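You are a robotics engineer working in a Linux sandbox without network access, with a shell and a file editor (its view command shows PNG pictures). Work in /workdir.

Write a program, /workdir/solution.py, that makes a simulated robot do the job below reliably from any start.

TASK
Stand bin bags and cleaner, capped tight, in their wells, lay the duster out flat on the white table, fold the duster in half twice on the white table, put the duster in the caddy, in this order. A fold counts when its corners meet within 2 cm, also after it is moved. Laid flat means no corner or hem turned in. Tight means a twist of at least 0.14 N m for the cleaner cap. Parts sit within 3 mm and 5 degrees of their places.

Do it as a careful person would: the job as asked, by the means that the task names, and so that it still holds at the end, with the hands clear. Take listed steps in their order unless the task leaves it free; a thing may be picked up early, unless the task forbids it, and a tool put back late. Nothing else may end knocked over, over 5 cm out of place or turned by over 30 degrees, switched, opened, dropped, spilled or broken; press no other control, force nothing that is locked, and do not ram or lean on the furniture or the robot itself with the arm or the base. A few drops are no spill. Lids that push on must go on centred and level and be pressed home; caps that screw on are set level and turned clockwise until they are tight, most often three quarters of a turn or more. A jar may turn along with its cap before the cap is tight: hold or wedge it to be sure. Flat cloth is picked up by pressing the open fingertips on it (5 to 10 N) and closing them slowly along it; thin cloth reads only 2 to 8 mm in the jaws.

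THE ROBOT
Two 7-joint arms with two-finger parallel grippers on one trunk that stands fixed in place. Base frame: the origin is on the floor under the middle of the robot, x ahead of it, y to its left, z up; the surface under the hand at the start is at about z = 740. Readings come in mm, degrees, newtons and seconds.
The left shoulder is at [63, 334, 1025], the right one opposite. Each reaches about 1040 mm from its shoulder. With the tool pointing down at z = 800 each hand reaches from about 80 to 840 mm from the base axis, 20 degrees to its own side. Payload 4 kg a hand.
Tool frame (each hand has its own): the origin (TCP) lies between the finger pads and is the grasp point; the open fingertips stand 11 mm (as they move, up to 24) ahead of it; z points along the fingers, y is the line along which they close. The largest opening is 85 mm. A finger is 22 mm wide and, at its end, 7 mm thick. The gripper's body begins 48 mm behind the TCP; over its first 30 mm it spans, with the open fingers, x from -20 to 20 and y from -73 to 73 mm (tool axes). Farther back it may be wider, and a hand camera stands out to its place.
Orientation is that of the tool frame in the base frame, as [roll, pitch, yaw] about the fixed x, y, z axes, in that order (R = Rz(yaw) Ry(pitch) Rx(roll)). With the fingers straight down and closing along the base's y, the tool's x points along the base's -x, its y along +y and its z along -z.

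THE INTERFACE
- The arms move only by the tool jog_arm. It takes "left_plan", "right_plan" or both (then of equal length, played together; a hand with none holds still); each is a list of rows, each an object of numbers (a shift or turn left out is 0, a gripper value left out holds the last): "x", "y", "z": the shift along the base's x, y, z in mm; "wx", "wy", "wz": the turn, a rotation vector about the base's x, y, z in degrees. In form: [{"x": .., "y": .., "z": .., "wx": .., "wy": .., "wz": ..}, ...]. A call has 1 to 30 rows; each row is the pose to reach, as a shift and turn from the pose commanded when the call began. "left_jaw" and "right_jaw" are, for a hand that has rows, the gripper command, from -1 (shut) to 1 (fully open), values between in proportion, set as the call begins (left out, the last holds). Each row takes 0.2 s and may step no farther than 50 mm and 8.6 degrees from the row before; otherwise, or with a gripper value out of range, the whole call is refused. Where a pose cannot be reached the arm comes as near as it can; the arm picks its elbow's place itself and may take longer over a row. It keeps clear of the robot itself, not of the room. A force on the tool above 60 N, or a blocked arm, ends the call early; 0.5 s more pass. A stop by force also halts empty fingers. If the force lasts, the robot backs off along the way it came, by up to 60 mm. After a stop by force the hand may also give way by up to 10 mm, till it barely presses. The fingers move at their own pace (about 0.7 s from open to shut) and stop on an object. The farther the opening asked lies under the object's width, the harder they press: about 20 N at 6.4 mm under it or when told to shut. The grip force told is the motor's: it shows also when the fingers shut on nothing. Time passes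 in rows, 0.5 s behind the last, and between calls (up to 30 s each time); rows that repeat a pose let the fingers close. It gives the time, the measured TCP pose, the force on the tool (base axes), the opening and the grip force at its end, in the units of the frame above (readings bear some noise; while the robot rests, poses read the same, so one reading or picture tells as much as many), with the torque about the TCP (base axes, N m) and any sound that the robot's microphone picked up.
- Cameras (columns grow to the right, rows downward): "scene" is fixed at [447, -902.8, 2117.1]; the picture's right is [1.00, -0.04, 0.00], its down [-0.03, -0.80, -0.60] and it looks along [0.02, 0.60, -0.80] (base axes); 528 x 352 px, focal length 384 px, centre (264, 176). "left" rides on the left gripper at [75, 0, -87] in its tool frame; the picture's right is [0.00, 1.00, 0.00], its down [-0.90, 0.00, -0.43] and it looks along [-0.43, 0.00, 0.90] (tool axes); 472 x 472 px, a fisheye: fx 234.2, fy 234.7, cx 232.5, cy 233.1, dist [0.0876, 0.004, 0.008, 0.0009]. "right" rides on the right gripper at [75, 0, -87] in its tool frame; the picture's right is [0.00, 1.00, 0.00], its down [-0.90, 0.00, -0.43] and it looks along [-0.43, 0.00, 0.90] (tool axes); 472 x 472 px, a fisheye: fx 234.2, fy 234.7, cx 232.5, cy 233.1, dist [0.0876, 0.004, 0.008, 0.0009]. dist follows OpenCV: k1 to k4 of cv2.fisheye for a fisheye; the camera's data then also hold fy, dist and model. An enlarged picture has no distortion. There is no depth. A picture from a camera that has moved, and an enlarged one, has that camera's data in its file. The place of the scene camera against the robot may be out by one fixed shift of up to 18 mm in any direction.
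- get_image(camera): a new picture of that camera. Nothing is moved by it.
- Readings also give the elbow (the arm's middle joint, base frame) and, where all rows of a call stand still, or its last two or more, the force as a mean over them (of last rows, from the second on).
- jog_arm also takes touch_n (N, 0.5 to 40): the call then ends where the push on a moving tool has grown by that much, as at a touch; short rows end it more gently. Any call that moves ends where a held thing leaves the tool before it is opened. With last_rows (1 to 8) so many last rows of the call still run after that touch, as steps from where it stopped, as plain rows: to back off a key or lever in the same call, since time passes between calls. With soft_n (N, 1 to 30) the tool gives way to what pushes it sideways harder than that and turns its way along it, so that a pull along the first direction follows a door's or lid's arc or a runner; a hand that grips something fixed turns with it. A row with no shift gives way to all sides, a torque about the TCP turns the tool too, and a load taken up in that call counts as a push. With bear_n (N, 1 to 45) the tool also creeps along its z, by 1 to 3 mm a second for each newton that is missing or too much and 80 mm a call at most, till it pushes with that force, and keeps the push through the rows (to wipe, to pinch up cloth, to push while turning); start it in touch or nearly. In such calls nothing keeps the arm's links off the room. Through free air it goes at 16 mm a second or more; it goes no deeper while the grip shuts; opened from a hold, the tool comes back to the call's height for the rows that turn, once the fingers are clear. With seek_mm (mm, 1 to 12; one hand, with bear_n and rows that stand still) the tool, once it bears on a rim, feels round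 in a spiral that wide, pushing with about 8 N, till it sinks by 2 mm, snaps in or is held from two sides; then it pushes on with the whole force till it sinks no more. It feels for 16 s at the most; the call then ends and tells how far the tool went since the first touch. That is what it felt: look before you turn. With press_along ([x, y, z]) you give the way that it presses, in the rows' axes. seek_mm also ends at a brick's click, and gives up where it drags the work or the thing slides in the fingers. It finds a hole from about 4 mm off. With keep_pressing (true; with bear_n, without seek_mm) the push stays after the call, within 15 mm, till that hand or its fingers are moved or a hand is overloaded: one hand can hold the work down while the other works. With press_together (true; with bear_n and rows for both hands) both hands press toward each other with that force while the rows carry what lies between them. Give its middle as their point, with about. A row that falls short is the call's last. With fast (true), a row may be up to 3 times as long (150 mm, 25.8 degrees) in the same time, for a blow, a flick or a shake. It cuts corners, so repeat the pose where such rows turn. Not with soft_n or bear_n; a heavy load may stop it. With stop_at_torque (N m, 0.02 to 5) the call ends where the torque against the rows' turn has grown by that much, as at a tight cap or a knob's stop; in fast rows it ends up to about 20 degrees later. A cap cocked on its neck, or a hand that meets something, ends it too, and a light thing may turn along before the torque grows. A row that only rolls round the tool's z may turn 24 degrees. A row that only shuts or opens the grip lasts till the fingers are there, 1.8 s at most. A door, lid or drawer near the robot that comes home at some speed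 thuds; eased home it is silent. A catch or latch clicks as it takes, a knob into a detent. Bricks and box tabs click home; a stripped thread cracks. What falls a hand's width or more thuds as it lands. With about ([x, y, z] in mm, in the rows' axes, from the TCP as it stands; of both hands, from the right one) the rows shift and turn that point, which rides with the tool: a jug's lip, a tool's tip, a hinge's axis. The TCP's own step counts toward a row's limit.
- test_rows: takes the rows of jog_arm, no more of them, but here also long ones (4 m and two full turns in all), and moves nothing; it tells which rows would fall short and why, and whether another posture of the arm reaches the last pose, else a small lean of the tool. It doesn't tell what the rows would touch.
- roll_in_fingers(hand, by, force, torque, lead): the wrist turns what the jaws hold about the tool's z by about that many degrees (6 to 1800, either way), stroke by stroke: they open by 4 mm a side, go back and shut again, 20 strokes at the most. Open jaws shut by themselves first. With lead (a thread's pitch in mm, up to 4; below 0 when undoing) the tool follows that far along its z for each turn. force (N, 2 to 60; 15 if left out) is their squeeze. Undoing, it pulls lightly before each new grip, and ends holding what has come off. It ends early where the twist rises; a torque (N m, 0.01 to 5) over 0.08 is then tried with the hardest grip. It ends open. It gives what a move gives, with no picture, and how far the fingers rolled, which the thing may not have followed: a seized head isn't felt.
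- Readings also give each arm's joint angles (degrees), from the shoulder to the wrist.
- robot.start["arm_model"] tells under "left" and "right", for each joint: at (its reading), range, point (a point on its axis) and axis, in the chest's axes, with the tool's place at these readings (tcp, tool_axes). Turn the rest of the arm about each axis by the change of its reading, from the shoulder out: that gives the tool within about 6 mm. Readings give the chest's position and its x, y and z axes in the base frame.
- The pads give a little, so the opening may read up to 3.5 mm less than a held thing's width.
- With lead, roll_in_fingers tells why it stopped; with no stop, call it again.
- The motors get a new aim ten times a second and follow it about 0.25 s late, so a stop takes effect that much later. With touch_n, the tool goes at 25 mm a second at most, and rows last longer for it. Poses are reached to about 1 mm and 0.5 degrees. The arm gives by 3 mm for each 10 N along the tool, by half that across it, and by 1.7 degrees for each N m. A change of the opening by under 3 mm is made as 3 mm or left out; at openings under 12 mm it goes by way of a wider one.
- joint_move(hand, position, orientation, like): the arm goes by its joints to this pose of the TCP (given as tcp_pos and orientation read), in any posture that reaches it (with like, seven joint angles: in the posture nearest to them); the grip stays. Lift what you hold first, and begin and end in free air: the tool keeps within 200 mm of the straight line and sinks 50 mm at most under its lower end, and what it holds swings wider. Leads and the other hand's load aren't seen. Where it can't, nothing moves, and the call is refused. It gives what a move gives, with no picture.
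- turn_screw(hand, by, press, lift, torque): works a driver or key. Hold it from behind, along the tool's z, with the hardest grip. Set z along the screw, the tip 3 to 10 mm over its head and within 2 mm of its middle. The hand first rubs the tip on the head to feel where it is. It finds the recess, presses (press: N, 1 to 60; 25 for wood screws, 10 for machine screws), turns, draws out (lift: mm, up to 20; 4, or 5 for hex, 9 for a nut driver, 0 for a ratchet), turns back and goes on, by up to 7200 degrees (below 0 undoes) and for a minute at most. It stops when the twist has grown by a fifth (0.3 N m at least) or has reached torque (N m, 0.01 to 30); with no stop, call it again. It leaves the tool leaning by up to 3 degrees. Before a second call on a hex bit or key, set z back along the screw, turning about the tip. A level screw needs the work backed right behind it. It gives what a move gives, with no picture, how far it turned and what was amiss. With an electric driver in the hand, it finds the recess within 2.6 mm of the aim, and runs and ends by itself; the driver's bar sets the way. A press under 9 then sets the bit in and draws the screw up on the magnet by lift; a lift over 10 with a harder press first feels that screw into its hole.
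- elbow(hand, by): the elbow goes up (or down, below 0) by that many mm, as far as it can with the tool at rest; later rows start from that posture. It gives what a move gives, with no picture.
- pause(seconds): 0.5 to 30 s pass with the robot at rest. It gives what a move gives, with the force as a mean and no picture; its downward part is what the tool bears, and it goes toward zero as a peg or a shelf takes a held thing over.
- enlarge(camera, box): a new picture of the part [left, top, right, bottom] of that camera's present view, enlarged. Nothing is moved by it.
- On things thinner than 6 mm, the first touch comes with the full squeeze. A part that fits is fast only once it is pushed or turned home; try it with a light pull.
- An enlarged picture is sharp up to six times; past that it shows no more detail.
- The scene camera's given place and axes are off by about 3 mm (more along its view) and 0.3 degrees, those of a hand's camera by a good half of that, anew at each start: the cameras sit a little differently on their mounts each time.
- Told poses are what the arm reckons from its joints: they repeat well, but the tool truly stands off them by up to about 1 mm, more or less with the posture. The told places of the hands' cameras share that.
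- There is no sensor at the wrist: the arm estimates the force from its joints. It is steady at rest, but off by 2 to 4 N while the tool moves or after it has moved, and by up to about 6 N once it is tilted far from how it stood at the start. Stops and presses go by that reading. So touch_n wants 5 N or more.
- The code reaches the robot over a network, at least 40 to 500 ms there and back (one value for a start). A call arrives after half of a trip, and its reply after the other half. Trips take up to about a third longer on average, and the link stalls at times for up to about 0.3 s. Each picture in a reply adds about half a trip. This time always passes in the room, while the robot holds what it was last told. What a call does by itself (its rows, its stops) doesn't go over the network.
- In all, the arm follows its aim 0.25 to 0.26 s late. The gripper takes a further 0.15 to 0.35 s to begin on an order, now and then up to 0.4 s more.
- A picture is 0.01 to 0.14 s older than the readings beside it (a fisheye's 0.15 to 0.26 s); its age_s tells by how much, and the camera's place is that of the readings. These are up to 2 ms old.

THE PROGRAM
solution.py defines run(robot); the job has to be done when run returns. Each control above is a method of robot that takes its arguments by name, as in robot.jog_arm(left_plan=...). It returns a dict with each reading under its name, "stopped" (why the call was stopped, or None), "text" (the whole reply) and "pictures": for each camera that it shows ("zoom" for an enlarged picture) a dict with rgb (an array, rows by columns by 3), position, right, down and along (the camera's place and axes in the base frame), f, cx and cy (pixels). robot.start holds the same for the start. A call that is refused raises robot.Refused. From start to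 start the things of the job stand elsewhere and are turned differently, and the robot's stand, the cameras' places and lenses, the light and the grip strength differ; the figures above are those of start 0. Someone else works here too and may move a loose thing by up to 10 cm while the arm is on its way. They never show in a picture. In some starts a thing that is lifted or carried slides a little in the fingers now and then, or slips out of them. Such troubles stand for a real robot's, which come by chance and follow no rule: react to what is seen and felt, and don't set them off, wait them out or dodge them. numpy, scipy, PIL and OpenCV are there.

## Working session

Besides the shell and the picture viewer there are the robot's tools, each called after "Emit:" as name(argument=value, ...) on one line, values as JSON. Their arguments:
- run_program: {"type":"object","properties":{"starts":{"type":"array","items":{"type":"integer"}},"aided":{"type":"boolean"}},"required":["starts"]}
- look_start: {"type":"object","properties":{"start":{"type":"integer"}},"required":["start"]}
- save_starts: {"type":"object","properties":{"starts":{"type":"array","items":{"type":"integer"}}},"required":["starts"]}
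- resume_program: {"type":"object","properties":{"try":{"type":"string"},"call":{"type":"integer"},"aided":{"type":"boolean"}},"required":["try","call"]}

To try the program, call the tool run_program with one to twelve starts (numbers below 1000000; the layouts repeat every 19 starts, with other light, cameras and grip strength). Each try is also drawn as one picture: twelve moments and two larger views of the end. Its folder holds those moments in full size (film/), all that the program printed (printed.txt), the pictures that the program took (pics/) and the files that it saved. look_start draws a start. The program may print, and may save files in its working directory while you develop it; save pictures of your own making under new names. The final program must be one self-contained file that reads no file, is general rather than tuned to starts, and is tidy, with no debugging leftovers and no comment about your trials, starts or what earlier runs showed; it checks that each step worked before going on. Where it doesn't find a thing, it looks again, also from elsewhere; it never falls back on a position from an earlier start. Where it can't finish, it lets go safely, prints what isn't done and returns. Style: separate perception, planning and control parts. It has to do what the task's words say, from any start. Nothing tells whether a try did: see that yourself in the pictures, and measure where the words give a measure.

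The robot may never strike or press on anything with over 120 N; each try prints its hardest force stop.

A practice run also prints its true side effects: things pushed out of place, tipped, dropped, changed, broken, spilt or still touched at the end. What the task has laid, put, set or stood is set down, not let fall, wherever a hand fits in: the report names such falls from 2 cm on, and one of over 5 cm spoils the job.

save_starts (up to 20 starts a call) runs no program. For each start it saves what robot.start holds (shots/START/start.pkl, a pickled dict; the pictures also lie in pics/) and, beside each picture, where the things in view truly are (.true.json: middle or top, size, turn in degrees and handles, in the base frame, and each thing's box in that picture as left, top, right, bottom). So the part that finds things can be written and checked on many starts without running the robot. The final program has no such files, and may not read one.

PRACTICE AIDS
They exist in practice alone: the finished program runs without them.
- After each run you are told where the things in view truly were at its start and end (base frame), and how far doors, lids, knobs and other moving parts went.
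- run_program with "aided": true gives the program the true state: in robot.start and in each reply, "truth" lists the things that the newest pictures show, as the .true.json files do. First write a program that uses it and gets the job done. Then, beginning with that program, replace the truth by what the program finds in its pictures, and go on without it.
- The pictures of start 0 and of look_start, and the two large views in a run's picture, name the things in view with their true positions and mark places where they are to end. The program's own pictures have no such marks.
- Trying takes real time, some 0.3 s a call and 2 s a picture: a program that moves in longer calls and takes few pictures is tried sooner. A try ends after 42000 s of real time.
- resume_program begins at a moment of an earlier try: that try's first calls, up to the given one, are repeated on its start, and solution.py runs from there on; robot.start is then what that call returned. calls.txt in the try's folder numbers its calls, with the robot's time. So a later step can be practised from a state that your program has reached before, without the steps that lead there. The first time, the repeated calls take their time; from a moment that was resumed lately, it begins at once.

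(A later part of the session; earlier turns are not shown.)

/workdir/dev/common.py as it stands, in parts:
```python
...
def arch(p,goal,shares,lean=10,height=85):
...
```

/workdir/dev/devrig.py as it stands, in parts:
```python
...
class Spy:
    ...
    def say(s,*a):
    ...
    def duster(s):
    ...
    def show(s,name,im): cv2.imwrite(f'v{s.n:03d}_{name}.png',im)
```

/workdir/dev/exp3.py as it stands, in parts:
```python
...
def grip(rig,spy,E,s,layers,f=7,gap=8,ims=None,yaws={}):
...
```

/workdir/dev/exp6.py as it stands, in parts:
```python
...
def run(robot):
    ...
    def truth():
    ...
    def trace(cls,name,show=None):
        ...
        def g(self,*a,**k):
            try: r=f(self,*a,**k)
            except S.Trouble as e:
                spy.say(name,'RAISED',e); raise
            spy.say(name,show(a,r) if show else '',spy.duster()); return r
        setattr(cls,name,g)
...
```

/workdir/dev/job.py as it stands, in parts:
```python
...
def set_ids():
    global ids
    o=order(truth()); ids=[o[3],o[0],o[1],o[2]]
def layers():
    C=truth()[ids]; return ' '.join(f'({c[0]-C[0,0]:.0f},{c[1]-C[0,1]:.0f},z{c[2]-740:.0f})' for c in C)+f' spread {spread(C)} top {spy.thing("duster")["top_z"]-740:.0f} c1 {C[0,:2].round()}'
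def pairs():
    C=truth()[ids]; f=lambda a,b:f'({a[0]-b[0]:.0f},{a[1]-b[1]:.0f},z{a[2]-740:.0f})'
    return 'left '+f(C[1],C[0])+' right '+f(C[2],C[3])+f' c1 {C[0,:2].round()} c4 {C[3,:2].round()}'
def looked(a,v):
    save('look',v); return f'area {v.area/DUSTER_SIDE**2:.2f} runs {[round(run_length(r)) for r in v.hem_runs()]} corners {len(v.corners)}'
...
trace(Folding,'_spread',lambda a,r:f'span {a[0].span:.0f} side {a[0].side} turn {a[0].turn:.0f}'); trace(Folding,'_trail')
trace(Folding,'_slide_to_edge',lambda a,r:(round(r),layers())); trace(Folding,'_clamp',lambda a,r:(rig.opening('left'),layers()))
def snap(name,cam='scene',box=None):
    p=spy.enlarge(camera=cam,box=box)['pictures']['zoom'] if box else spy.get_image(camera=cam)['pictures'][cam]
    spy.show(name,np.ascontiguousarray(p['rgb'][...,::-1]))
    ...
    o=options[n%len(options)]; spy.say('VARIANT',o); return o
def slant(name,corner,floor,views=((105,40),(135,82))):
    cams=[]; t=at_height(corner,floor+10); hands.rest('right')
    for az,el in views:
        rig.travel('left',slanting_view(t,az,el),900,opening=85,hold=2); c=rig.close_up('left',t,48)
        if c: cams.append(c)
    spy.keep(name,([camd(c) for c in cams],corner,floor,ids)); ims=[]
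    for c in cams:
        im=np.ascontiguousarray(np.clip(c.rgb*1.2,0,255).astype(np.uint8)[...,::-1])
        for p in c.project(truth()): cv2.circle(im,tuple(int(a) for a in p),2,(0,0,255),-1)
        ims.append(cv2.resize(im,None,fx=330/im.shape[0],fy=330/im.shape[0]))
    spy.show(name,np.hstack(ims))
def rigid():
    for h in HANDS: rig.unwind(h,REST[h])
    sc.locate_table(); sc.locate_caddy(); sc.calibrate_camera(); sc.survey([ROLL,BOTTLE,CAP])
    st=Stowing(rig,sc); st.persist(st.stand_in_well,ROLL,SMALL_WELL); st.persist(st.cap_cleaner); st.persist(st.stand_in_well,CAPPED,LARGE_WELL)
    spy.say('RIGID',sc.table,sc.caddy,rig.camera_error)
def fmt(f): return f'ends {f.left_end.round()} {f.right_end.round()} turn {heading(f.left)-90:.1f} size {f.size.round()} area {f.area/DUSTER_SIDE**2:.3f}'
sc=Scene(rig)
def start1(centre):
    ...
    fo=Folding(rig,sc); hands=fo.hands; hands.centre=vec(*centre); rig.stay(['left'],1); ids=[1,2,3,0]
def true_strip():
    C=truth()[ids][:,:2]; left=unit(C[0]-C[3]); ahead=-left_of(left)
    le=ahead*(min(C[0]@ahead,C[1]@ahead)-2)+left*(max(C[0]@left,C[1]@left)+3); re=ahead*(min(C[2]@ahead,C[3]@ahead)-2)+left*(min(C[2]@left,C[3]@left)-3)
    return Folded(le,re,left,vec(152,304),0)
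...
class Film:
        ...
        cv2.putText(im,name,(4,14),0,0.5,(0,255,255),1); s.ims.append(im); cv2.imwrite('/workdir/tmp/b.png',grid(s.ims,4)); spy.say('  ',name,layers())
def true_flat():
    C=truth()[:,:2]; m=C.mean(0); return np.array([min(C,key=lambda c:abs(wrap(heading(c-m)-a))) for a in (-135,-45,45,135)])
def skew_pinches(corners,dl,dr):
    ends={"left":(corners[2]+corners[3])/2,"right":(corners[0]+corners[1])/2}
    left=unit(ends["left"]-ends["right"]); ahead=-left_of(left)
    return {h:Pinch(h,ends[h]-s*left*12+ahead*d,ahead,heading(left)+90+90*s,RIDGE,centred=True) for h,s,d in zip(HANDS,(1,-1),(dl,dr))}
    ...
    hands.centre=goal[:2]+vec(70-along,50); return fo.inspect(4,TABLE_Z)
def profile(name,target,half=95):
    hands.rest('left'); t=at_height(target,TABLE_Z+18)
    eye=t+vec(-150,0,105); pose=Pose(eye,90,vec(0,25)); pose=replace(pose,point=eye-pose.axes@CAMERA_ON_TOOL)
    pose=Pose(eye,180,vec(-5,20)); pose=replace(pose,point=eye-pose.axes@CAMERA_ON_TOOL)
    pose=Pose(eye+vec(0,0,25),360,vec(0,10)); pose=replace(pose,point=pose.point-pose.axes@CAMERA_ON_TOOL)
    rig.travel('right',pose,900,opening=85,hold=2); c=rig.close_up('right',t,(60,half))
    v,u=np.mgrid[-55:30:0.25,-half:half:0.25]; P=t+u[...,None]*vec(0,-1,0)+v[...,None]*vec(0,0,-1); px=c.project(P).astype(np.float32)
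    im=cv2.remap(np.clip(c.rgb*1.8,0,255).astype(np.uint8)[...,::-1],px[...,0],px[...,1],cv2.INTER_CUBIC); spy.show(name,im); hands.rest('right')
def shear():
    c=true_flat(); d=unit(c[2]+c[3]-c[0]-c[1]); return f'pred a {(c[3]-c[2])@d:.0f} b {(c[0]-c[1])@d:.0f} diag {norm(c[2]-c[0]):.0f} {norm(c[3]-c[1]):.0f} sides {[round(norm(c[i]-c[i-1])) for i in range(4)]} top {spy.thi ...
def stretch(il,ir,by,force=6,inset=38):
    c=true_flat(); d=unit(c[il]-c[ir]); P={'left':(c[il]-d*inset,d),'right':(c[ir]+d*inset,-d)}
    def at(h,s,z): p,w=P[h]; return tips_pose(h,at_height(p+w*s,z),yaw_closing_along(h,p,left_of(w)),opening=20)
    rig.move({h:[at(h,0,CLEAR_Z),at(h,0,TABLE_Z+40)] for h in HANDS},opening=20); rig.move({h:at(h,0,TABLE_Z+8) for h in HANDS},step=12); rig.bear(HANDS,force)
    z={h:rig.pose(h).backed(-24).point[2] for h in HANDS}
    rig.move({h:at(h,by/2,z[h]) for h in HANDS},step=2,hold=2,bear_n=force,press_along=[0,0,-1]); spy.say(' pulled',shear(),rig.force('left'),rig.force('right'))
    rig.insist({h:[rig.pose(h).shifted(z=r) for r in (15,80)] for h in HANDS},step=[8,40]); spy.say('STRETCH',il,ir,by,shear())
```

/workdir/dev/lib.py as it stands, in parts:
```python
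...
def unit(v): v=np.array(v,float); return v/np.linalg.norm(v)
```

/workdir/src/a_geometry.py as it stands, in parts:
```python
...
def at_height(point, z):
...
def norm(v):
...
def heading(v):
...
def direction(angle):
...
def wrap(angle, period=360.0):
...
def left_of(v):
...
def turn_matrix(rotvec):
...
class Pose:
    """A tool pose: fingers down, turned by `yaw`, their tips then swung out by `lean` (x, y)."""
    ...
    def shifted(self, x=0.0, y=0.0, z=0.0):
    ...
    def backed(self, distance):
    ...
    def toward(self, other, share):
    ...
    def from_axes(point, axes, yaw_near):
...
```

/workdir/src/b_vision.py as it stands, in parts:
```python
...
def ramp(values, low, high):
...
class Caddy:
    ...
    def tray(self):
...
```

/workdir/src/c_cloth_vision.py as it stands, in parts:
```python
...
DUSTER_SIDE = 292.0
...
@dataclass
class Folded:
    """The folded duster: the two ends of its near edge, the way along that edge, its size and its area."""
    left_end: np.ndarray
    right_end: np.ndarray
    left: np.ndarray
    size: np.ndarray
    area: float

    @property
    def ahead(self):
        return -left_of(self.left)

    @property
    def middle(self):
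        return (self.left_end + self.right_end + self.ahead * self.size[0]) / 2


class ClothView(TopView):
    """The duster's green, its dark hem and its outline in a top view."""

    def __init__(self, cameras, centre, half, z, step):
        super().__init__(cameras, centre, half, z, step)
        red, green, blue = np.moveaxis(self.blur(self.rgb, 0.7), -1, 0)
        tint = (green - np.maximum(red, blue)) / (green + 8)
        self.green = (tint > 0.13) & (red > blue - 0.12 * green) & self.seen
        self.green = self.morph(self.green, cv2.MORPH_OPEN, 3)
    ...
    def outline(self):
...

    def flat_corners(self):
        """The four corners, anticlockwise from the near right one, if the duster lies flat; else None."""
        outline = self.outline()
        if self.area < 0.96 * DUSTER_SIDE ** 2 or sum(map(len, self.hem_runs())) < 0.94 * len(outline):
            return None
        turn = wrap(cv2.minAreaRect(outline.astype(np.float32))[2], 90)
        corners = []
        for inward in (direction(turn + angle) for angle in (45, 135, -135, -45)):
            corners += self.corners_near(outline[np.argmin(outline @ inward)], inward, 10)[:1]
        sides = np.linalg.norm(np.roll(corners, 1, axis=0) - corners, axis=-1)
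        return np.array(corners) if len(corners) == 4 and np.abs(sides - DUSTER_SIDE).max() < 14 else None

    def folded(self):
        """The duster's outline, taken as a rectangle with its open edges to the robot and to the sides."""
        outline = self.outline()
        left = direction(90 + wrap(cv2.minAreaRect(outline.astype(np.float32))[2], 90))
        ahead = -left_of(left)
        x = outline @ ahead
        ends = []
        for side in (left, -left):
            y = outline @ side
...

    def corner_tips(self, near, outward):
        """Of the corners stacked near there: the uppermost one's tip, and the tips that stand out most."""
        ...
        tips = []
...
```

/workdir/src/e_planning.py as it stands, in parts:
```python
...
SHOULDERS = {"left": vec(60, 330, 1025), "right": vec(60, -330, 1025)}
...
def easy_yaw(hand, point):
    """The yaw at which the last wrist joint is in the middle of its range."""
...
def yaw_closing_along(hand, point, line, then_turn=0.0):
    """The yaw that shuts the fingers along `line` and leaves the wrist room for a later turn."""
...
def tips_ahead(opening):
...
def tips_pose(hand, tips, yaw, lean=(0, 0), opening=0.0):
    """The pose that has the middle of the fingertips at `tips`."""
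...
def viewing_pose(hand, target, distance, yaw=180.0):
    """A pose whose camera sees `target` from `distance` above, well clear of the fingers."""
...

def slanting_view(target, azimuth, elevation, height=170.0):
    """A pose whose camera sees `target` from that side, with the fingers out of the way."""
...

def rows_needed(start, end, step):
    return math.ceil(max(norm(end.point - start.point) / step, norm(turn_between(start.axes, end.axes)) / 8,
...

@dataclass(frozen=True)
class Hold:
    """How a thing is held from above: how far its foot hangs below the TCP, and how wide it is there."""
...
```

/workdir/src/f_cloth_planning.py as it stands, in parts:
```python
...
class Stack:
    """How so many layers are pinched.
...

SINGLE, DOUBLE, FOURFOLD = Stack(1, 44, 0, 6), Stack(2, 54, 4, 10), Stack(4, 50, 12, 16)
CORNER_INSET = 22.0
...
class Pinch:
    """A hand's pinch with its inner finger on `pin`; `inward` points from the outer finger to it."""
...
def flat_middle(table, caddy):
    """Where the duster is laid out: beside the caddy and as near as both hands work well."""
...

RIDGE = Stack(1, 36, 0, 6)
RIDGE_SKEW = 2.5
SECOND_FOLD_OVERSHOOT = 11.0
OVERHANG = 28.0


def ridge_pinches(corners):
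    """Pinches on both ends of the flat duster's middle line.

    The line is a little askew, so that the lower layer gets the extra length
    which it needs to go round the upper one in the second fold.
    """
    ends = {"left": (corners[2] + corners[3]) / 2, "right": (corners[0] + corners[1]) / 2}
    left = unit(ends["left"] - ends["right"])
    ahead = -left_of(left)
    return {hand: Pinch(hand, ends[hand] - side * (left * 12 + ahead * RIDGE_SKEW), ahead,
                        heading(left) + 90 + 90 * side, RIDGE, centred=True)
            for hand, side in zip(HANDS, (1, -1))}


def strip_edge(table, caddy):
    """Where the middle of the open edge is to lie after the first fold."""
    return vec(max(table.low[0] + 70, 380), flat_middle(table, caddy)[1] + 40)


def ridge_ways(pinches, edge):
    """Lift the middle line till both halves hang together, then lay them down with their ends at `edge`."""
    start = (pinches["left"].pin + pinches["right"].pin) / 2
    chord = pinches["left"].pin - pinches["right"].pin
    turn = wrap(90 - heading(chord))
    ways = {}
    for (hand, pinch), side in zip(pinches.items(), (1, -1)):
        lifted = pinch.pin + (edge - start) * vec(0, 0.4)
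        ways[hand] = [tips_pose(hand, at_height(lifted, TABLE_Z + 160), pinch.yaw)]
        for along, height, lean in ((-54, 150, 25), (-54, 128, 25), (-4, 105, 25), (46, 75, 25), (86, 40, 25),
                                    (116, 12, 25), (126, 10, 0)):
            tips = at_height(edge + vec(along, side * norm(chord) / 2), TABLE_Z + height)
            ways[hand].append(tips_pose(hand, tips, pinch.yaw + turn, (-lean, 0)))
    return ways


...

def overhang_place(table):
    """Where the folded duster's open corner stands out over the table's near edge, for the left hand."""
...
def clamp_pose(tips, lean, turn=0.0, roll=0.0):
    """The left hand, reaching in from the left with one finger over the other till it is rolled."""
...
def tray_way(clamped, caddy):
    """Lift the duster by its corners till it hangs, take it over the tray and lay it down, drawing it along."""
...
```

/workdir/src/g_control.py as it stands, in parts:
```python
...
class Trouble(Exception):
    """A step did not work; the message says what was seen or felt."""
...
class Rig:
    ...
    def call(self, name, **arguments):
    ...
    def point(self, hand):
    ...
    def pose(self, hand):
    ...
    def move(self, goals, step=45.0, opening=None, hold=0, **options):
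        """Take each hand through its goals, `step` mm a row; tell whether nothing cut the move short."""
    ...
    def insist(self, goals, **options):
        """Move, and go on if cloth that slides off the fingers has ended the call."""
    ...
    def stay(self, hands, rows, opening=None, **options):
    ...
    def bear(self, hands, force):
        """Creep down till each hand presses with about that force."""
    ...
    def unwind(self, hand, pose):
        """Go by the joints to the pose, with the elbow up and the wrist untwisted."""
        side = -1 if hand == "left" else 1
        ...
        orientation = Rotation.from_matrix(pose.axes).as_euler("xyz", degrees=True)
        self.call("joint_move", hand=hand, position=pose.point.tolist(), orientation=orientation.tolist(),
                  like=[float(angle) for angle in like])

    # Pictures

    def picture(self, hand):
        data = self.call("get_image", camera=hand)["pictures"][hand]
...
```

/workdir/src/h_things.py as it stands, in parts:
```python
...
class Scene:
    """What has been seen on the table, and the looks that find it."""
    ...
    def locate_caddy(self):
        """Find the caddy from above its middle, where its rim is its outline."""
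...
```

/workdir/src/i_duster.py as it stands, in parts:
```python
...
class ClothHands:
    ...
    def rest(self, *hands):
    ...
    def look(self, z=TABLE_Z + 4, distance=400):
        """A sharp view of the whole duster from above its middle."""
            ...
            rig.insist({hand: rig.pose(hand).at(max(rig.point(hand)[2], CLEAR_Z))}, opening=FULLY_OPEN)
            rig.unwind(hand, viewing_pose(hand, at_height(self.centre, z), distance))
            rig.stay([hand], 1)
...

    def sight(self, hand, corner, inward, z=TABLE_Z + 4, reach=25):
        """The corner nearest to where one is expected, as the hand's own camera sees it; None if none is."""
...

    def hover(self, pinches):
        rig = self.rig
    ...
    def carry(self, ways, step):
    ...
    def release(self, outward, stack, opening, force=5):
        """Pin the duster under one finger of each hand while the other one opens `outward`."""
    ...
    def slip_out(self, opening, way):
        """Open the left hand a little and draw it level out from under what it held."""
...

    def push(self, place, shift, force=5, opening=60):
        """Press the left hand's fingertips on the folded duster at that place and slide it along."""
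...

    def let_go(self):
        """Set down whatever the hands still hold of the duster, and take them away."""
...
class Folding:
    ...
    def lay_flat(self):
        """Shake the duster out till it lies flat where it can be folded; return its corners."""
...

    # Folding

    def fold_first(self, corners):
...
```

```bash
cd /workdir && sh dev/lastn.sh 1 260
```

```text
== runs/081_start1
[1 t=326 r=1] START pred a 2 b 8 diag 413 420 sides [292, 294, 297, 295] top 10
[5 t=336 r=12]  pulled pred a -5 b 1 diag 421 418 sides [293, 298, 299, 296] top 9 [-3.1 -3.2  5.6] [0.2 1.4 4.6]
[6 t=338 r=15] STRETCH 2 0 12 pred a -4 b -3 diag 422 417 sides [295, 297, 297, 296] top 10
[10 t=347 r=27]  pulled pred a -29 b -28 diag 440 400 sides [297, 298, 298, 296] top 9 [-3.6 -4.2  5.4] [-1.1  0.8  5.7]
[11 t=350 r=30] STRETCH 2 0 24 pred a -22 b -18 diag 424 396 sides [288, 287, 293, 293] top 11
[15 t=361 r=44]  pulled pred a -3 b -2 diag 420 417 sides [296, 294, 297, 296] top 10 [ 0.6 -2.8  5.6] [-3.5  1.1  4.9]
[16 t=363 r=47] STRETCH 3 1 24 pred a -1 b -1 diag 419 418 sides [297, 293, 297, 297] top 10
[20 t=373 r=61]  pulled pred a -29 b -29 diag 441 400 sides [298, 297, 298, 297] top 9 [-2.9 -3.1  6. ] [0.6 2.  5.9]
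[21 t=375 r=64] STRETCH 2 0 24 pred a -21 b -16 diag 424 398 sides [289, 287, 295, 292] top 11
[28 t=391 r=95] pinch {'left': ([480.0, 110.0], -3, 267, 1, 4.0), 'right': ([464.0, -158.0], -3, 87, 1, 4.0)} [[588,-174,743],[608,122,750],[355,128,743],[337,-169,743]] open=0.88 top=768
[29 t=393 r=104]   hung left (-28,-1,z29) right (-26,-5,z33) c1 [503. 138.] c4 [ 479. -154.]
[30 t=399 r=129]   laid left (-5,-5,z5) right (-5,-2,z8) c1 [381. 166.] c4 [ 381. -132.]
[36 t=410 r=163] FOLD1 0 0 left (-5,-6,z5) right (-5,-2,z8) c1 [381. 167.] c4 [ 381. -132.]
```

```bash
cd /workdir && cp -r src tmp/src_ridgeflip && python3 - <<'EOF'
p='src/c_cloth_vision.py'; s=open(p).read()
a=s.index('@dataclass\nclass Folded'); b=s.index('class ClothView')
s=s[:a]+'''class Folded:
    """The folded duster, taken as a rectangle whose sides run about ahead and about to the left."""

    def __init__(self, view):
        self.view, self.outline = view, view.outline()
        self.skew = wrap(cv2.minAreaRect(self.outline.astype(np.float32))[2], 90)
        self.ahead, self.left = direction(self.skew), direction(self.skew + 90)
        self.size = vec(np.ptp(self.outline @ self.ahead), np.ptp(self.outline @ self.left))
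        self.middle = np.mean([self.corner(*signs) for signs in product((1, -1), repeat=2)], axis=0)

    def corner(self, far, left):
        """Where the far (1) or near (-1) side and the left (1) or right (-1) side meet."""
        x, y = self.outline @ self.ahead * far, self.outline @ self.left * left
        behind, within = x.max() - x, y.max() - y
        across = x[(behind < 40) & (within > 15) & (within < 60)]
        along = y[(within < 40) & (behind > 15) & (behind < 70)]
        return (self.ahead * far * np.median(np.append(across, x.max()))
                + self.left * left * np.median(np.append(along, y.max())))

    def tips(self, far, left):
        """The tips of the layers that show at that corner."""
        return self.view.corner_tips(self.corner(far, left), self.ahead * far + self.left * left)


'''+s[b:]
a=s.index('    def folded(self):'); b=s.index('    def corner_tips')
s=s[:a]+s[b:]
open(p,'w').write(s)

p='src/f_cloth_planning.py'; s=open(p).read()
s=s.replace("SINGLE, DOUBLE, FOURFOLD = Stack(1, 44, 0, 6), Stack(2, 54, 4, 10), Stack(4, 50, 12, 16)","SINGLE, DOUBLE = Stack(1, 44, 0, 6), Stack(2, 54, 4, 10)")
a=s.index('RIDGE = Stack(1, 36'); b=s.index('def overhang_place')
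s=s[:a]+'''RIDGE = Stack(1, 36, 0, 6)
DRAPE_LEAN = 50.0
OVERHANG = 30.0
END_SKEW = 28.0
FLIP_OVERSHOOT = vec(0.0, 8.0)


def smoothing_strokes(corners):
    """Pairs of strokes, {hand: (place, shift)}, that pull the flat duster taut along each diagonal.

    The second pair pulls a little more.  That shifts the upper half to the right in the first fold,
    and so gives the lower half some of the length that it needs to go round it in the second one.
    """
    pairs = []
    for left, right, length in ((3, 1, 422), (2, 0, 444)):
        diagonal = corners[left] - corners[right]
        out, pull = unit(diagonal), np.clip(length - norm(diagonal), 6, 40) / 2
        pairs.append({"left": (corners[left] - out * 36, out * pull), "right": (corners[right] + out * 36, -out * pull)})
    return pairs


def ridge_pinches(corners):
    """Pinches on both ends of the flat duster's middle line."""
    ends = {"left": (corners[2] + corners[3]) / 2, "right": (corners[0] + corners[1]) / 2}
    left = unit(ends["left"] - ends["right"])
    return {hand: Pinch(hand, ends[hand] - side * left * 12, -left_of(left), heading(left) + 90 + 90 * side,
                        RIDGE, centred=True)
            for hand, side in zip(HANDS, (1, -1))}


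def strip_edge(table, caddy):
    """Where the middle of the open edge, the far one, is to lie after the first fold."""
    return vec(max(table.low[0] + 175, 520), flat_middle(table, caddy)[1] + 40)


def ridge_ways(pinches, edge):
    """Lift the middle line till both halves hang together, then lay them down with their ends at `edge`."""
    start = (pinches["left"].pin + pinches["right"].pin) / 2
    chord = pinches["left"].pin - pinches["right"].pin
    turn = wrap(90 - heading(chord))
    ways = {}
    for (hand, pinch), side in zip(pinches.items(), (1, -1)):
        lifted = pinch.pin + (edge - start) * vec(0, 0.4)
        ways[hand] = [tips_pose(hand, at_height(lifted, TABLE_Z + 160), pinch.yaw)]
        for along, height, lean in ((54, 150, 1), (54, 128, 1), (4, 105, 1), (-46, 75, 0.8), (-86, 40, 0.6),
                                    (-116, 12, 0.5), (-126, 10, 0)):
            tips = at_height(edge + vec(along, side * norm(chord) / 2), TABLE_Z + height)
            ways[hand].append(tips_pose(hand, tips, pinch.yaw + turn, (lean * DRAPE_LEAN, 0)))
    return ways


def end_pose(tips, left, pitch):
    """The left hand holding the strip's end flat; at a pitch over 0 its fingers point to the right."""
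    yaw = heading(left) + 90
    swing = turn_matrix(np.append(left_of(left), 0) * pitch) @ turn_matrix(np.append(left, 0) * -END_SKEW)
    return Pose.from_axes(tips, swing @ Pose(tips, yaw).axes, yaw).backed(tips_ahead(0))


def flip_way(strip, table):
    """From the grip on the strip's overhanging left end, an arch that turns this end over onto the right one."""
    corner = strip.corner(1, 1)
    start = vec((corner - strip.ahead * 52)[0], table.high[1] + 7, TABLE_Z + 5)
    depth, bite = np.array([strip.ahead, strip.left]) @ (corner - start[:2]) - FLIP_OVERSHOOT
    goal = at_height(strip.corner(1, -1) - strip.ahead * depth + strip.left * bite, TABLE_Z + 29)
    way = []
    for share in np.linspace(0, 1, 13):
        gone = (share + 1 - math.cos(math.pi * share)) / 3
        tips = start + (goal - start) * gone + vec(0, 0, 95 * math.sin(math.pi * share))
        way.append(end_pose(tips, strip.left, 58 - 118 * ramp(share, 0, 0.85)))
    return way


'''+s[b:]
open(p,'w').write(s)

p='src/e_planning.py'; s=open(p).read()
a=s.index('def slanting_view'); b=s.index('def rows_needed')
s=s[:a]+'''def overhead_pose(hand, target, distance):
    """A viewing pose with the camera turned to the robot's side of the hand if the target is near the shoulder."""
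    near = norm(target[:2] - SHOULDERS[hand][:2]) < 330
    return viewing_pose(hand, target, distance, easy_yaw(hand, target) + 140 if near else 180.0)


'''+s[b:]
open(p,'w').write(s)

p='src/g_control.py'; s=open(p).read()
s=s.replace('''        """Go by the joints to the pose, with the elbow up and the wrist untwisted."""''','''        """Go to the pose: by the joints, with the elbow up and the wrist untwisted, or else straight."""''')
s=s.replace('''        self.call("joint_move", hand=hand, position=pose.point.tolist(), orientation=orientation.tolist(),
                  like=[float(angle) for angle in like])
''','''        try:
            self.call("joint_move", hand=hand, position=pose.point.tolist(), orientation=orientation.tolist(),
                      like=[float(angle) for angle in like])
        except Trouble:
            self.move({hand: pose})
''')
open(p,'w').write(s)

p='src/i_duster.py'; s=open(p).read()
s=s.replace("rig.unwind(hand, viewing_pose(hand,","rig.unwind(hand, overhead_pose(hand,")
a=s.index('    def sight('); b=s.index('    def hover(')
s=s[:a]+s[b:]
a=s.index('    def push('); b=s.index('    def let_go(')
s=s[:a]+'''    def stroke(self, strokes, opening, yaws, turn=0.0, step=14):
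        """Press the fingertips on the duster and slide them along, given as {hand: (place, shift)}."""
        rig = self.rig

        def over(hand, share, z):
            place, shift = strokes[hand]
            return tips_pose(hand, at_height(place + shift * share, z), yaws[hand] + turn * share, opening=opening)

        self.rest(*(hand for hand in HANDS if hand not in strokes))
        rig.insist({hand: [rig.pose(hand).at(CLEAR_Z), over(hand, 0, CLEAR_Z), over(hand, 0, TABLE_Z + 55)]
                    for hand in strokes}, opening=opening)
        rig.move({hand: over(hand, 0, TABLE_Z + 20) for hand in strokes}, step=10)
        rig.bear(strokes, 5.5)
        heights = {hand: rig.pose(hand).backed(-tips_ahead(opening)).point[2] for hand in strokes}
        rig.move({hand: [over(hand, share, z) for share in (0.03, 0.25, 0.5, 0.75, 0.97, 1)]
                  for hand, z in heights.items()}, step=step, bear_n=5.5, press_along=[0, 0, -1])
        rig.insist({hand: [rig.pose(hand).shifted(z=rise) for rise in (15, 100)] for hand in strokes}, step=[8, 40])

    def clamp(self, grip, opening, thickness):
        """Bring the left hand level round an overhanging edge and shut it; check that it holds all layers."""
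        rig, inward = self.rig, unit(grip.lean)
        around = grip.shifted(*inward * (12 if opening < 70 else 0), -5)
        before = around.shifted(*inward * -62)
        self.rest("right")
        rig.move({"left": [replace(before.shifted(z=130), lean=grip.lean * 0.6), before.shifted(z=60), before]},
                 opening=opening, hold=1)
        if rig.move({"left": around}, step=12, hold=1, touch_n=10):
            rig.move({"left": around.toward(grip, 0.8)}, opening=0.55 * opening, hold=2)
            rig.move({"left": grip}, opening=0, hold=3)
            if thickness[0] < rig.opening("left") < thickness[1]:
                return
            rig.stay(["left"], 2, opening=0.55 * opening)
        rig.insist({"left": before})
        raise Trouble("the left hand did not close on the duster's overhanging edge")

'''+s[b:]
a=s.index('    # Folding\n')
s=s[:a]+'''    def smooth(self, corners):
        """Pull the flat duster taut from corner to corner; return where its corners then are."""
        for strokes in smoothing_strokes(corners):
            yaws = {hand: yaw_closing_along(hand, place, left_of(shift)) for hand, (place, shift) in strokes.items()}
            self.hands.stroke(strokes, 20, yaws, step=3)
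        corners = self.hands.look().flat_corners(least_area=0.93)
        if corners is None:
            raise Trouble("the duster does not lie flat after smoothing")
        return corners

    # Folding

    def fold_first(self, corners):
        """Lift the duster by its middle line and lay it down double; return the strip that this makes."""
        hands, pinches = self.hands, ridge_pinches(corners)
        edge = strip_edge(self.scene.table, self.scene.caddy)
        hands.hover(pinches)
        hands.pinch(pinches)
        hands.carry(ridge_ways(pinches, edge), step=[25, 25] + [18] * 6)
        hands.centre = edge - vec(DUSTER_SIDE / 4, 0)
        hands.release({hand: vec(-1, 0) for hand in HANDS}, RIDGE, 50)
        return self.inspect(2, TABLE_Z)

    def fold_second(self, strip):
        """Take the strip's left end at the table's edge and turn it over onto the right one."""
        hands = self.hands
        strip = self._draw_to_left_edge(strip)
        grip, *arch = flip_way(strip, self.scene.table)
        hands.clamp(grip, 60, (3.6, 12))
        hands.carry({"left": arch}, step=25)
        hands.centre = strip.middle - strip.left * DUSTER_SIDE / 4
        hands.slip_out(26, unit(arch[-1].lean) * -47)
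        return self.inspect(4, TABLE_Z)

    def _draw_to_left_edge(self, strip):
        hands = self.hands
        for _ in range(4):
            end = (strip.corner(1, 1) * 2 + strip.corner(-1, 1)) / 3
            shift = vec(0, self.scene.table.high[1] + OVERHANG - end[1])
            if abs(shift[1]) < 6:
                return strip
            place = strip.middle + strip.left * (88 if shift[1] > 0 else -60)
            hands.stroke({"left": (place, shift + np.sign(shift) * 3)}, 70, {"left": 270.0})
            hands.centre = strip.middle + shift
            strip = self.inspect(2, TABLE_Z)
        raise Trouble("the duster did not slide to the table's left edge")

    def inspect(self, layers, floor_z):
        return Folded(self.hands.look(floor_z + 4 * layers, 400 if layers == 2 else 300))

    # Into the tray

    def put_in_tray(self, pack):
        """Take the pack by its four corners at the table's edge and lay it in the tray."""
        hands, scene = self.hands, self.scene
        scene.locate_caddy()
        pack = self._slide_to_near_edge(self._turn_round(pack))
        place = vec(scene.table.low[0] - 17, pack.corner(-1, 1)[1] - 36)
        hands.clamp(clamp_pose(at_height(place, TABLE_Z + 9), 68), 76, (7.3, 20))
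        hands.carry({"left": tray_way(place, scene.caddy)}, step=[20] * 4 + [35, 20] + [15] * 5)
        hands.centre = scene.caddy.tray
        hands.slip_out(36, unit(self.rig.pose("left").lean) * -52)
        return self.inspect(4, CADDY_FLOOR_Z)

    def _turn_round(self, pack):
        """Turn the pack half round on the table, so that its open corner comes to the near left."""
        goal = overhang_place(self.scene.table) + vec(0, -DUSTER_SIDE / 4)
        goal[0] = max(self.scene.table.low[0] + 125, 400)
        self.hands.stroke({"left": (pack.middle, goal - pack.middle)}, 70, {"left": 270.0}, turn=-180 - pack.skew)
        self.hands.centre = goal
        return self.inspect(4, TABLE_Z)

    def _slide_to_near_edge(self, pack):
        hands = self.hands
        goal = overhang_place(self.scene.table) + pack.size * vec(0.5, -0.5)
        depth = pack.size[0]
        for _ in range(4):
            shift = goal - pack.middle - vec(pack.size[0] - depth, 0) / 2
            if abs(shift[0]) < 7 and abs(shift[1]) < 30 and abs(pack.skew) < 6:
                return pack
            hands.stroke({"left": (pack.middle, shift)}, 60, {"left": 180.0}, turn=-pack.skew)
            hands.centre = goal
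            pack = self.inspect(4, TABLE_Z)
        raise Trouble("the folded duster did not slide to the table's near edge")
'''
open(p,'w').write(s)
p='src/c_cloth_vision.py'; s=open(p).read()
s=s.replace("def flat_corners(self):","def flat_corners(self, least_area=0.96):").replace("self.area < 0.96 * DUSTER_SIDE","self.area < least_area * DUSTER_SIDE")
open(p,'w').write(s)

p='dev/job.py'; s=open(p).read()
a=s.index("trace(Folding,'_slide_to_edge'"); b=s.index('def snap(')
s=s[:a]+'''trace(ClothHands,'clamp',lambda a,r:(rig.opening('left'),pairs() if a[1]<70 else layers()))
trace(Folding,'inspect',lambda a,r:fmt(r)+' || '+(pairs() if a[0]==2 else layers()))
trace(Folding,'smooth',lambda a,r:shear())
'''+s[b:]
a=s.index("def fmt(f)"); b=s.index('sc=Scene(rig)')
s=s[:a]+'''def fmt(f): return f'FL {f.corner(1,1).round()} FR {f.corner(1,-1).round()} skew {f.skew:.1f} size {f.size.round()} area {f.view.area/DUSTER_SIDE**2:.3f}'
'''+s[b:]
s=s.replace("ids=[o[3],o[0],o[1],o[2]]","ids=[o[1],o[2],o[3],o[0]]")
a=s.index("def pairs()"); b=s.index('def looked')
s=s[:a]+'''def pairs():
    C=truth()[ids]; f=lambda a,b:f'({a[0]-b[0]:.0f},{a[1]-b[1]:.0f},z{a[2]-740:.0f})'
    return 'left '+f(C[2],C[3])+' right '+f(C[1],C[0])+f' c4 {C[3,:2].round()} c1 {C[0,:2].round()}'
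'''+s[b:]
a=s.index("def true_strip"); b=s.index('def true_flat'); s=s[:a]+s[b:]
a=s.index("def skew_pinches"); b=s.index('def profile'); s=s[:a]+s[b:]
a=s.index("def slant("); b=s.index('def rigid'); s=s[:a]+s[b:]
s=s[:s.index('def stretch')]
open(p,'w').write(s)
p='dev/exp6.py'; s=open(p).read()
s=s.replace("spy.say(name,show(a,r) if show else '',spy.duster())","spy.say(name,show(a,r) if show else spy.duster())")
open(p,'w').write(s)
EOF
cat > tmp/trials.py <<'EOF'
exec(open('/workdir/dev/job.py').read())
start1((470,0)); c=fo.lay_flat(); set_ids(); spy.say('START',ids,shear())
c=fo.smooth(c); s=fo.fold_first(c); p=fo.fold_second(s); fo.put_in_tray(p)
EOF
```

```text
(no output)
```

Emit:
resume_program(try="081_start1", call=152, aided=true)

```text
start 1: the program ran to its end; ended at 606 s after 125 calls; force stops 0; side effects: bag roll on the floor; picture: runs/082_start1/film.png
truly, at the start (base frame, mm): cleaner bottle middle [336.0, -506.0, 810.0], turned 162.0 degrees; bin bag roll middle [316.0, -121.0, 800.0], turned 118.0 degrees; cleaner cap middle [328.0, -226.0, 750.0], turned -66.0 degrees; duster middle [457.0, 269.0, 761.0], its own corners [[342.0, 227.0, 769.0], [453.0, 182.0, 748.0], [472.0, 230.0, 788.0], [485.0, 421.0, 743.0]], 31% lying open; white table top [540.0, -60.0, 740.0], turned -90.0 degrees; caddy top [520.0, -330.0, 744.0], turned -90.0 degrees; rag middle [471.0, -829.0, 752.0], its own corners [[425.0, -764.0, 743.0], [420.0, -775.0, 749.0], [398.0, -780.0, 743.0], [413.0, -769.0, 758.0]], 31% lying open; order thirteen bag middle [660.0, -800.0, 868.0], turned -87.0 degrees; order fifteen bag middle [660.0, -925.0, 868.0], turned -85.0 degrees
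truly, at the end (base frame, mm): cleaner bottle middle [336.0, -506.0, 810.0], turned 162.0 degrees; cleaner cap middle [328.0, -226.0, 750.0], turned -66.0 degrees; duster middle [521.0, -337.0, 760.0], its own corners [[452.0, -278.0, 756.0], [453.0, -269.0, 765.0], [446.0, -291.0, 768.0], [456.0, -275.0, 752.0]], 25% lying open; white table top [540.0, -60.0, 740.0], turned -90.0 degrees; caddy top [520.0, -330.0, 744.0], turned -90.0 degrees; caddy middle [520.0, -370.0, 762.0], turned -90.0 degrees
```

```bash
cd /workdir && sh dev/lastn.sh 1 260
```

```text
== runs/082_start1
[9 t=329 r=7] START [3, 0, 1, 2] pred a 2 b 8 diag 413 420 sides [292, 294, 297, 295] top 10
[33 t=380 r=64] smooth pred a -23 b -17 diag 424 396 sides [288, 286, 294, 293] top 11
[40 t=399 r=97] pinch {'left': ([480.0, 105.0], -4, 266, 1, 4.0), 'right': ([462.0, -161.0], -4, 86, 1, 4.0)}
[56 t=437 r=183] inspect FL [524. 165.] FR [ 526. -136.] skew -0.1 size [157. 302.] area 0.529 || left (-1,1,z17) right (3,4,z10) c4 [521. 162.] c1 [ 518. -136.]
[71 t=471 r=225] inspect FL [518. 569.] FR [525. 272.] skew 1.1 size [154. 299.] area 0.515 || left (0,1,z14) right (3,4,z10) c4 [520. 568.] c1 [523. 269.]
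[75 t=483 r=236] clamp (4.7, 'left (-1,0,z25) right (3,4,z10) c4 [520. 563.] c1 [524. 270.]')
[84 t=506 r=273] inspect FL [529. 413.] FR [526. 262.] skew 0.0 size [153. 153.] area 0.259 || (0,0,z3) (3,4,z8) (-1,-11,z6) (5,7,z20) spread 19 top 37 c1 [524. 270.]
[99 t=536 r=326] inspect FL [463. 376.] FR [477. 232.] skew 6.5 size [150. 154.] area 0.252 || (0,0,z3) (-2,-3,z8) (0,13,z6) (-2,-5,z20) spread 18 top 36 c1 [321. 354.]
[109 t=560 r=357] inspect FL [373. 361.] FR [370. 216.] skew 1.7 size [152. 163.] area 0.254 || (0,0,z-3) (-3,-3,z1) (0,13,z5) (-5,-6,z17) spread 20 top 34 c1 [228. 357.]
[113 t=574 r=369] clamp (8.6, '(0,0,z15) (-3,-1,z17) (1,15,z24) (-4,-2,z22) spread 18 top 35 c1 [227. 352.]')
[125 t=605 r=443] inspect FL [ 576. -258.] FR [ 617. -395.] skew 11.3 size [151. 159.] area 0.250 || (0,0,z12) (-4,-3,z16) (-3,6,z25) (-10,-16,z28) spread 23 top 52 c1 [ 456. -275.]
```

View /workdir/tmp/a.png

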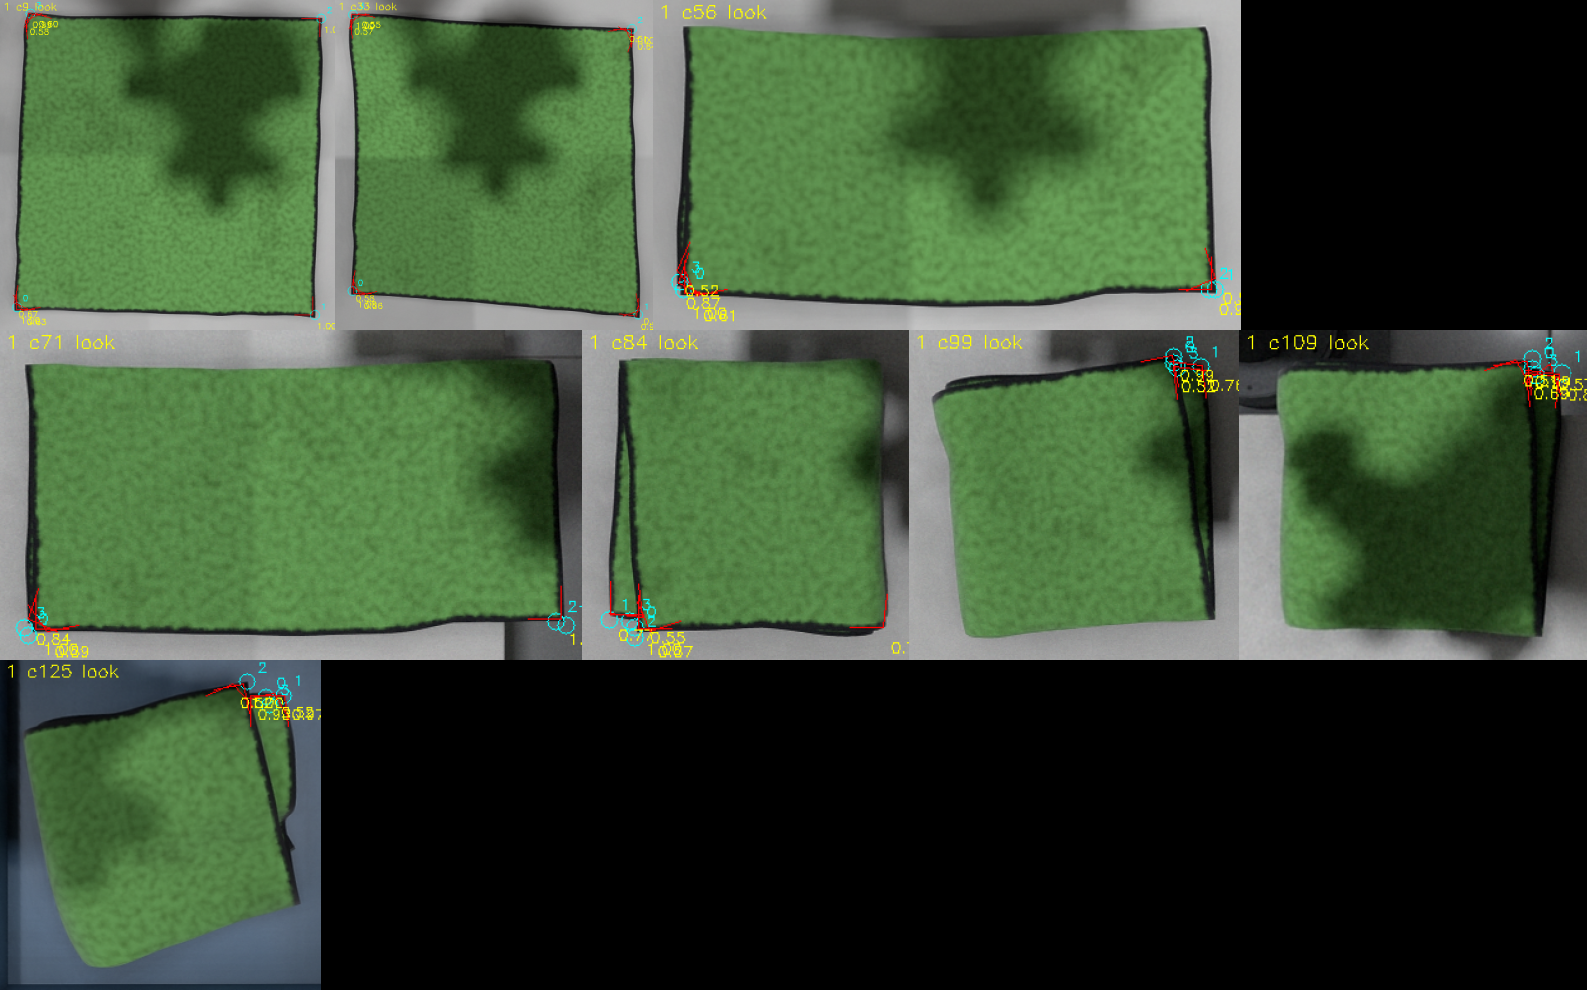

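```bash
cd /workdir && sed -i 's/for left, right, length in ((3, 1, 422), (2, 0, 444)):/for left, right, length in ((2, 0, 422), (3, 1, 450)):/' src/f_cloth_planning.py
cat > tmp/trials.py <<'EOF'
exec(open('/workdir/dev/job.py').read())
start1((470,0)); c=fo.lay_flat(); set_ids(); spy.say('START',ids,shear())
c=fo.smooth(c); s=fo.fold_first(c); p=fo.fold_second(s)
EOF
```

```text
(no output)
```

Emit:
resume_program(try="082_start1", call=152, aided=true)

```text
start 1: the program ran to its end; ended at 504 s after 84 calls; force stops 0; side effects: bag roll on the floor; picture: runs/083_start1/film.png
truly, at the start (base frame, mm): cleaner bottle middle [336.0, -506.0, 810.0], turned 162.0 degrees; bin bag roll middle [316.0, -121.0, 800.0], turned 118.0 degrees; cleaner cap middle [328.0, -226.0, 750.0], turned -66.0 degrees; duster middle [457.0, 269.0, 761.0], its own corners [[342.0, 227.0, 769.0], [453.0, 182.0, 748.0], [472.0, 230.0, 788.0], [485.0, 421.0, 743.0]], 31% lying open; white table top [540.0, -60.0, 740.0], turned -90.0 degrees; caddy top [520.0, -330.0, 744.0], turned -90.0 degrees; rag middle [471.0, -829.0, 752.0], its own corners [[425.0, -764.0, 743.0], [420.0, -775.0, 749.0], [398.0, -780.0, 743.0], [413.0, -769.0, 758.0]], 31% lying open; order thirteen bag middle [660.0, -800.0, 868.0], turned -87.0 degrees; order fifteen bag middle [660.0, -925.0, 868.0], turned -85.0 degrees
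truly, at the end (base frame, mm): cleaner bottle middle [336.0, -506.0, 810.0], turned 162.0 degrees; cleaner cap middle [328.0, -226.0, 750.0], turned -66.0 degrees; duster middle [458.0, 334.0, 754.0], its own corners [[528.0, 266.0, 746.0], [524.0, 261.0, 749.0], [524.0, 262.0, 756.0], [526.0, 278.0, 743.0]], 26% lying open; white table top [540.0, -60.0, 740.0], turned -90.0 degrees; caddy top [520.0, -330.0, 744.0], turned -90.0 degrees; caddy middle [520.0, -370.0, 762.0], turned -90.0 degrees
```

```bash
cd /workdir && sh dev/lastn.sh 1 260
```

```text
== runs/083_start1
[9 t=329 r=6] START [3, 0, 1, 2] pred a 2 b 8 diag 413 420 sides [292, 294, 297, 295] top 10
[33 t=377 r=59] smooth pred a 21 b 27 diag 395 429 sides [289, 295, 295, 287] top 13
[40 t=396 r=92] pinch {'left': ([468.0, 99.0], 1, 271, 1, 5.8), 'right': ([472.0, -169.0], 1, 91, 1, 4.0)}
[56 t=432 r=169] inspect FL [527. 166.] FR [ 527. -141.] skew -0.0 size [158. 311.] area 0.531 || left (3,-11,z16) right (1,-12,z10) c4 [520. 167.] c1 [ 520. -130.]
[71 t=466 r=206] inspect FL [521. 566.] FR [526. 267.] skew 1.0 size [154. 305.] area 0.515 || left (3,-12,z15) right (2,-12,z10) c4 [518. 574.] c1 [525. 276.]
[75 t=478 r=216] clamp (4.7, 'left (7,-11,z20) right (2,-11,z10) c4 [514. 573.] c1 [526. 278.]')
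[84 t=503 r=252] inspect FL [528. 412.] FR [525. 261.] skew 1.5 size [155. 152.] area 0.261 || (0,0,z3) (2,-12,z6) (-2,-17,z9) (-2,-16,z16) spread 17 top 36 c1 [526. 278.]
```

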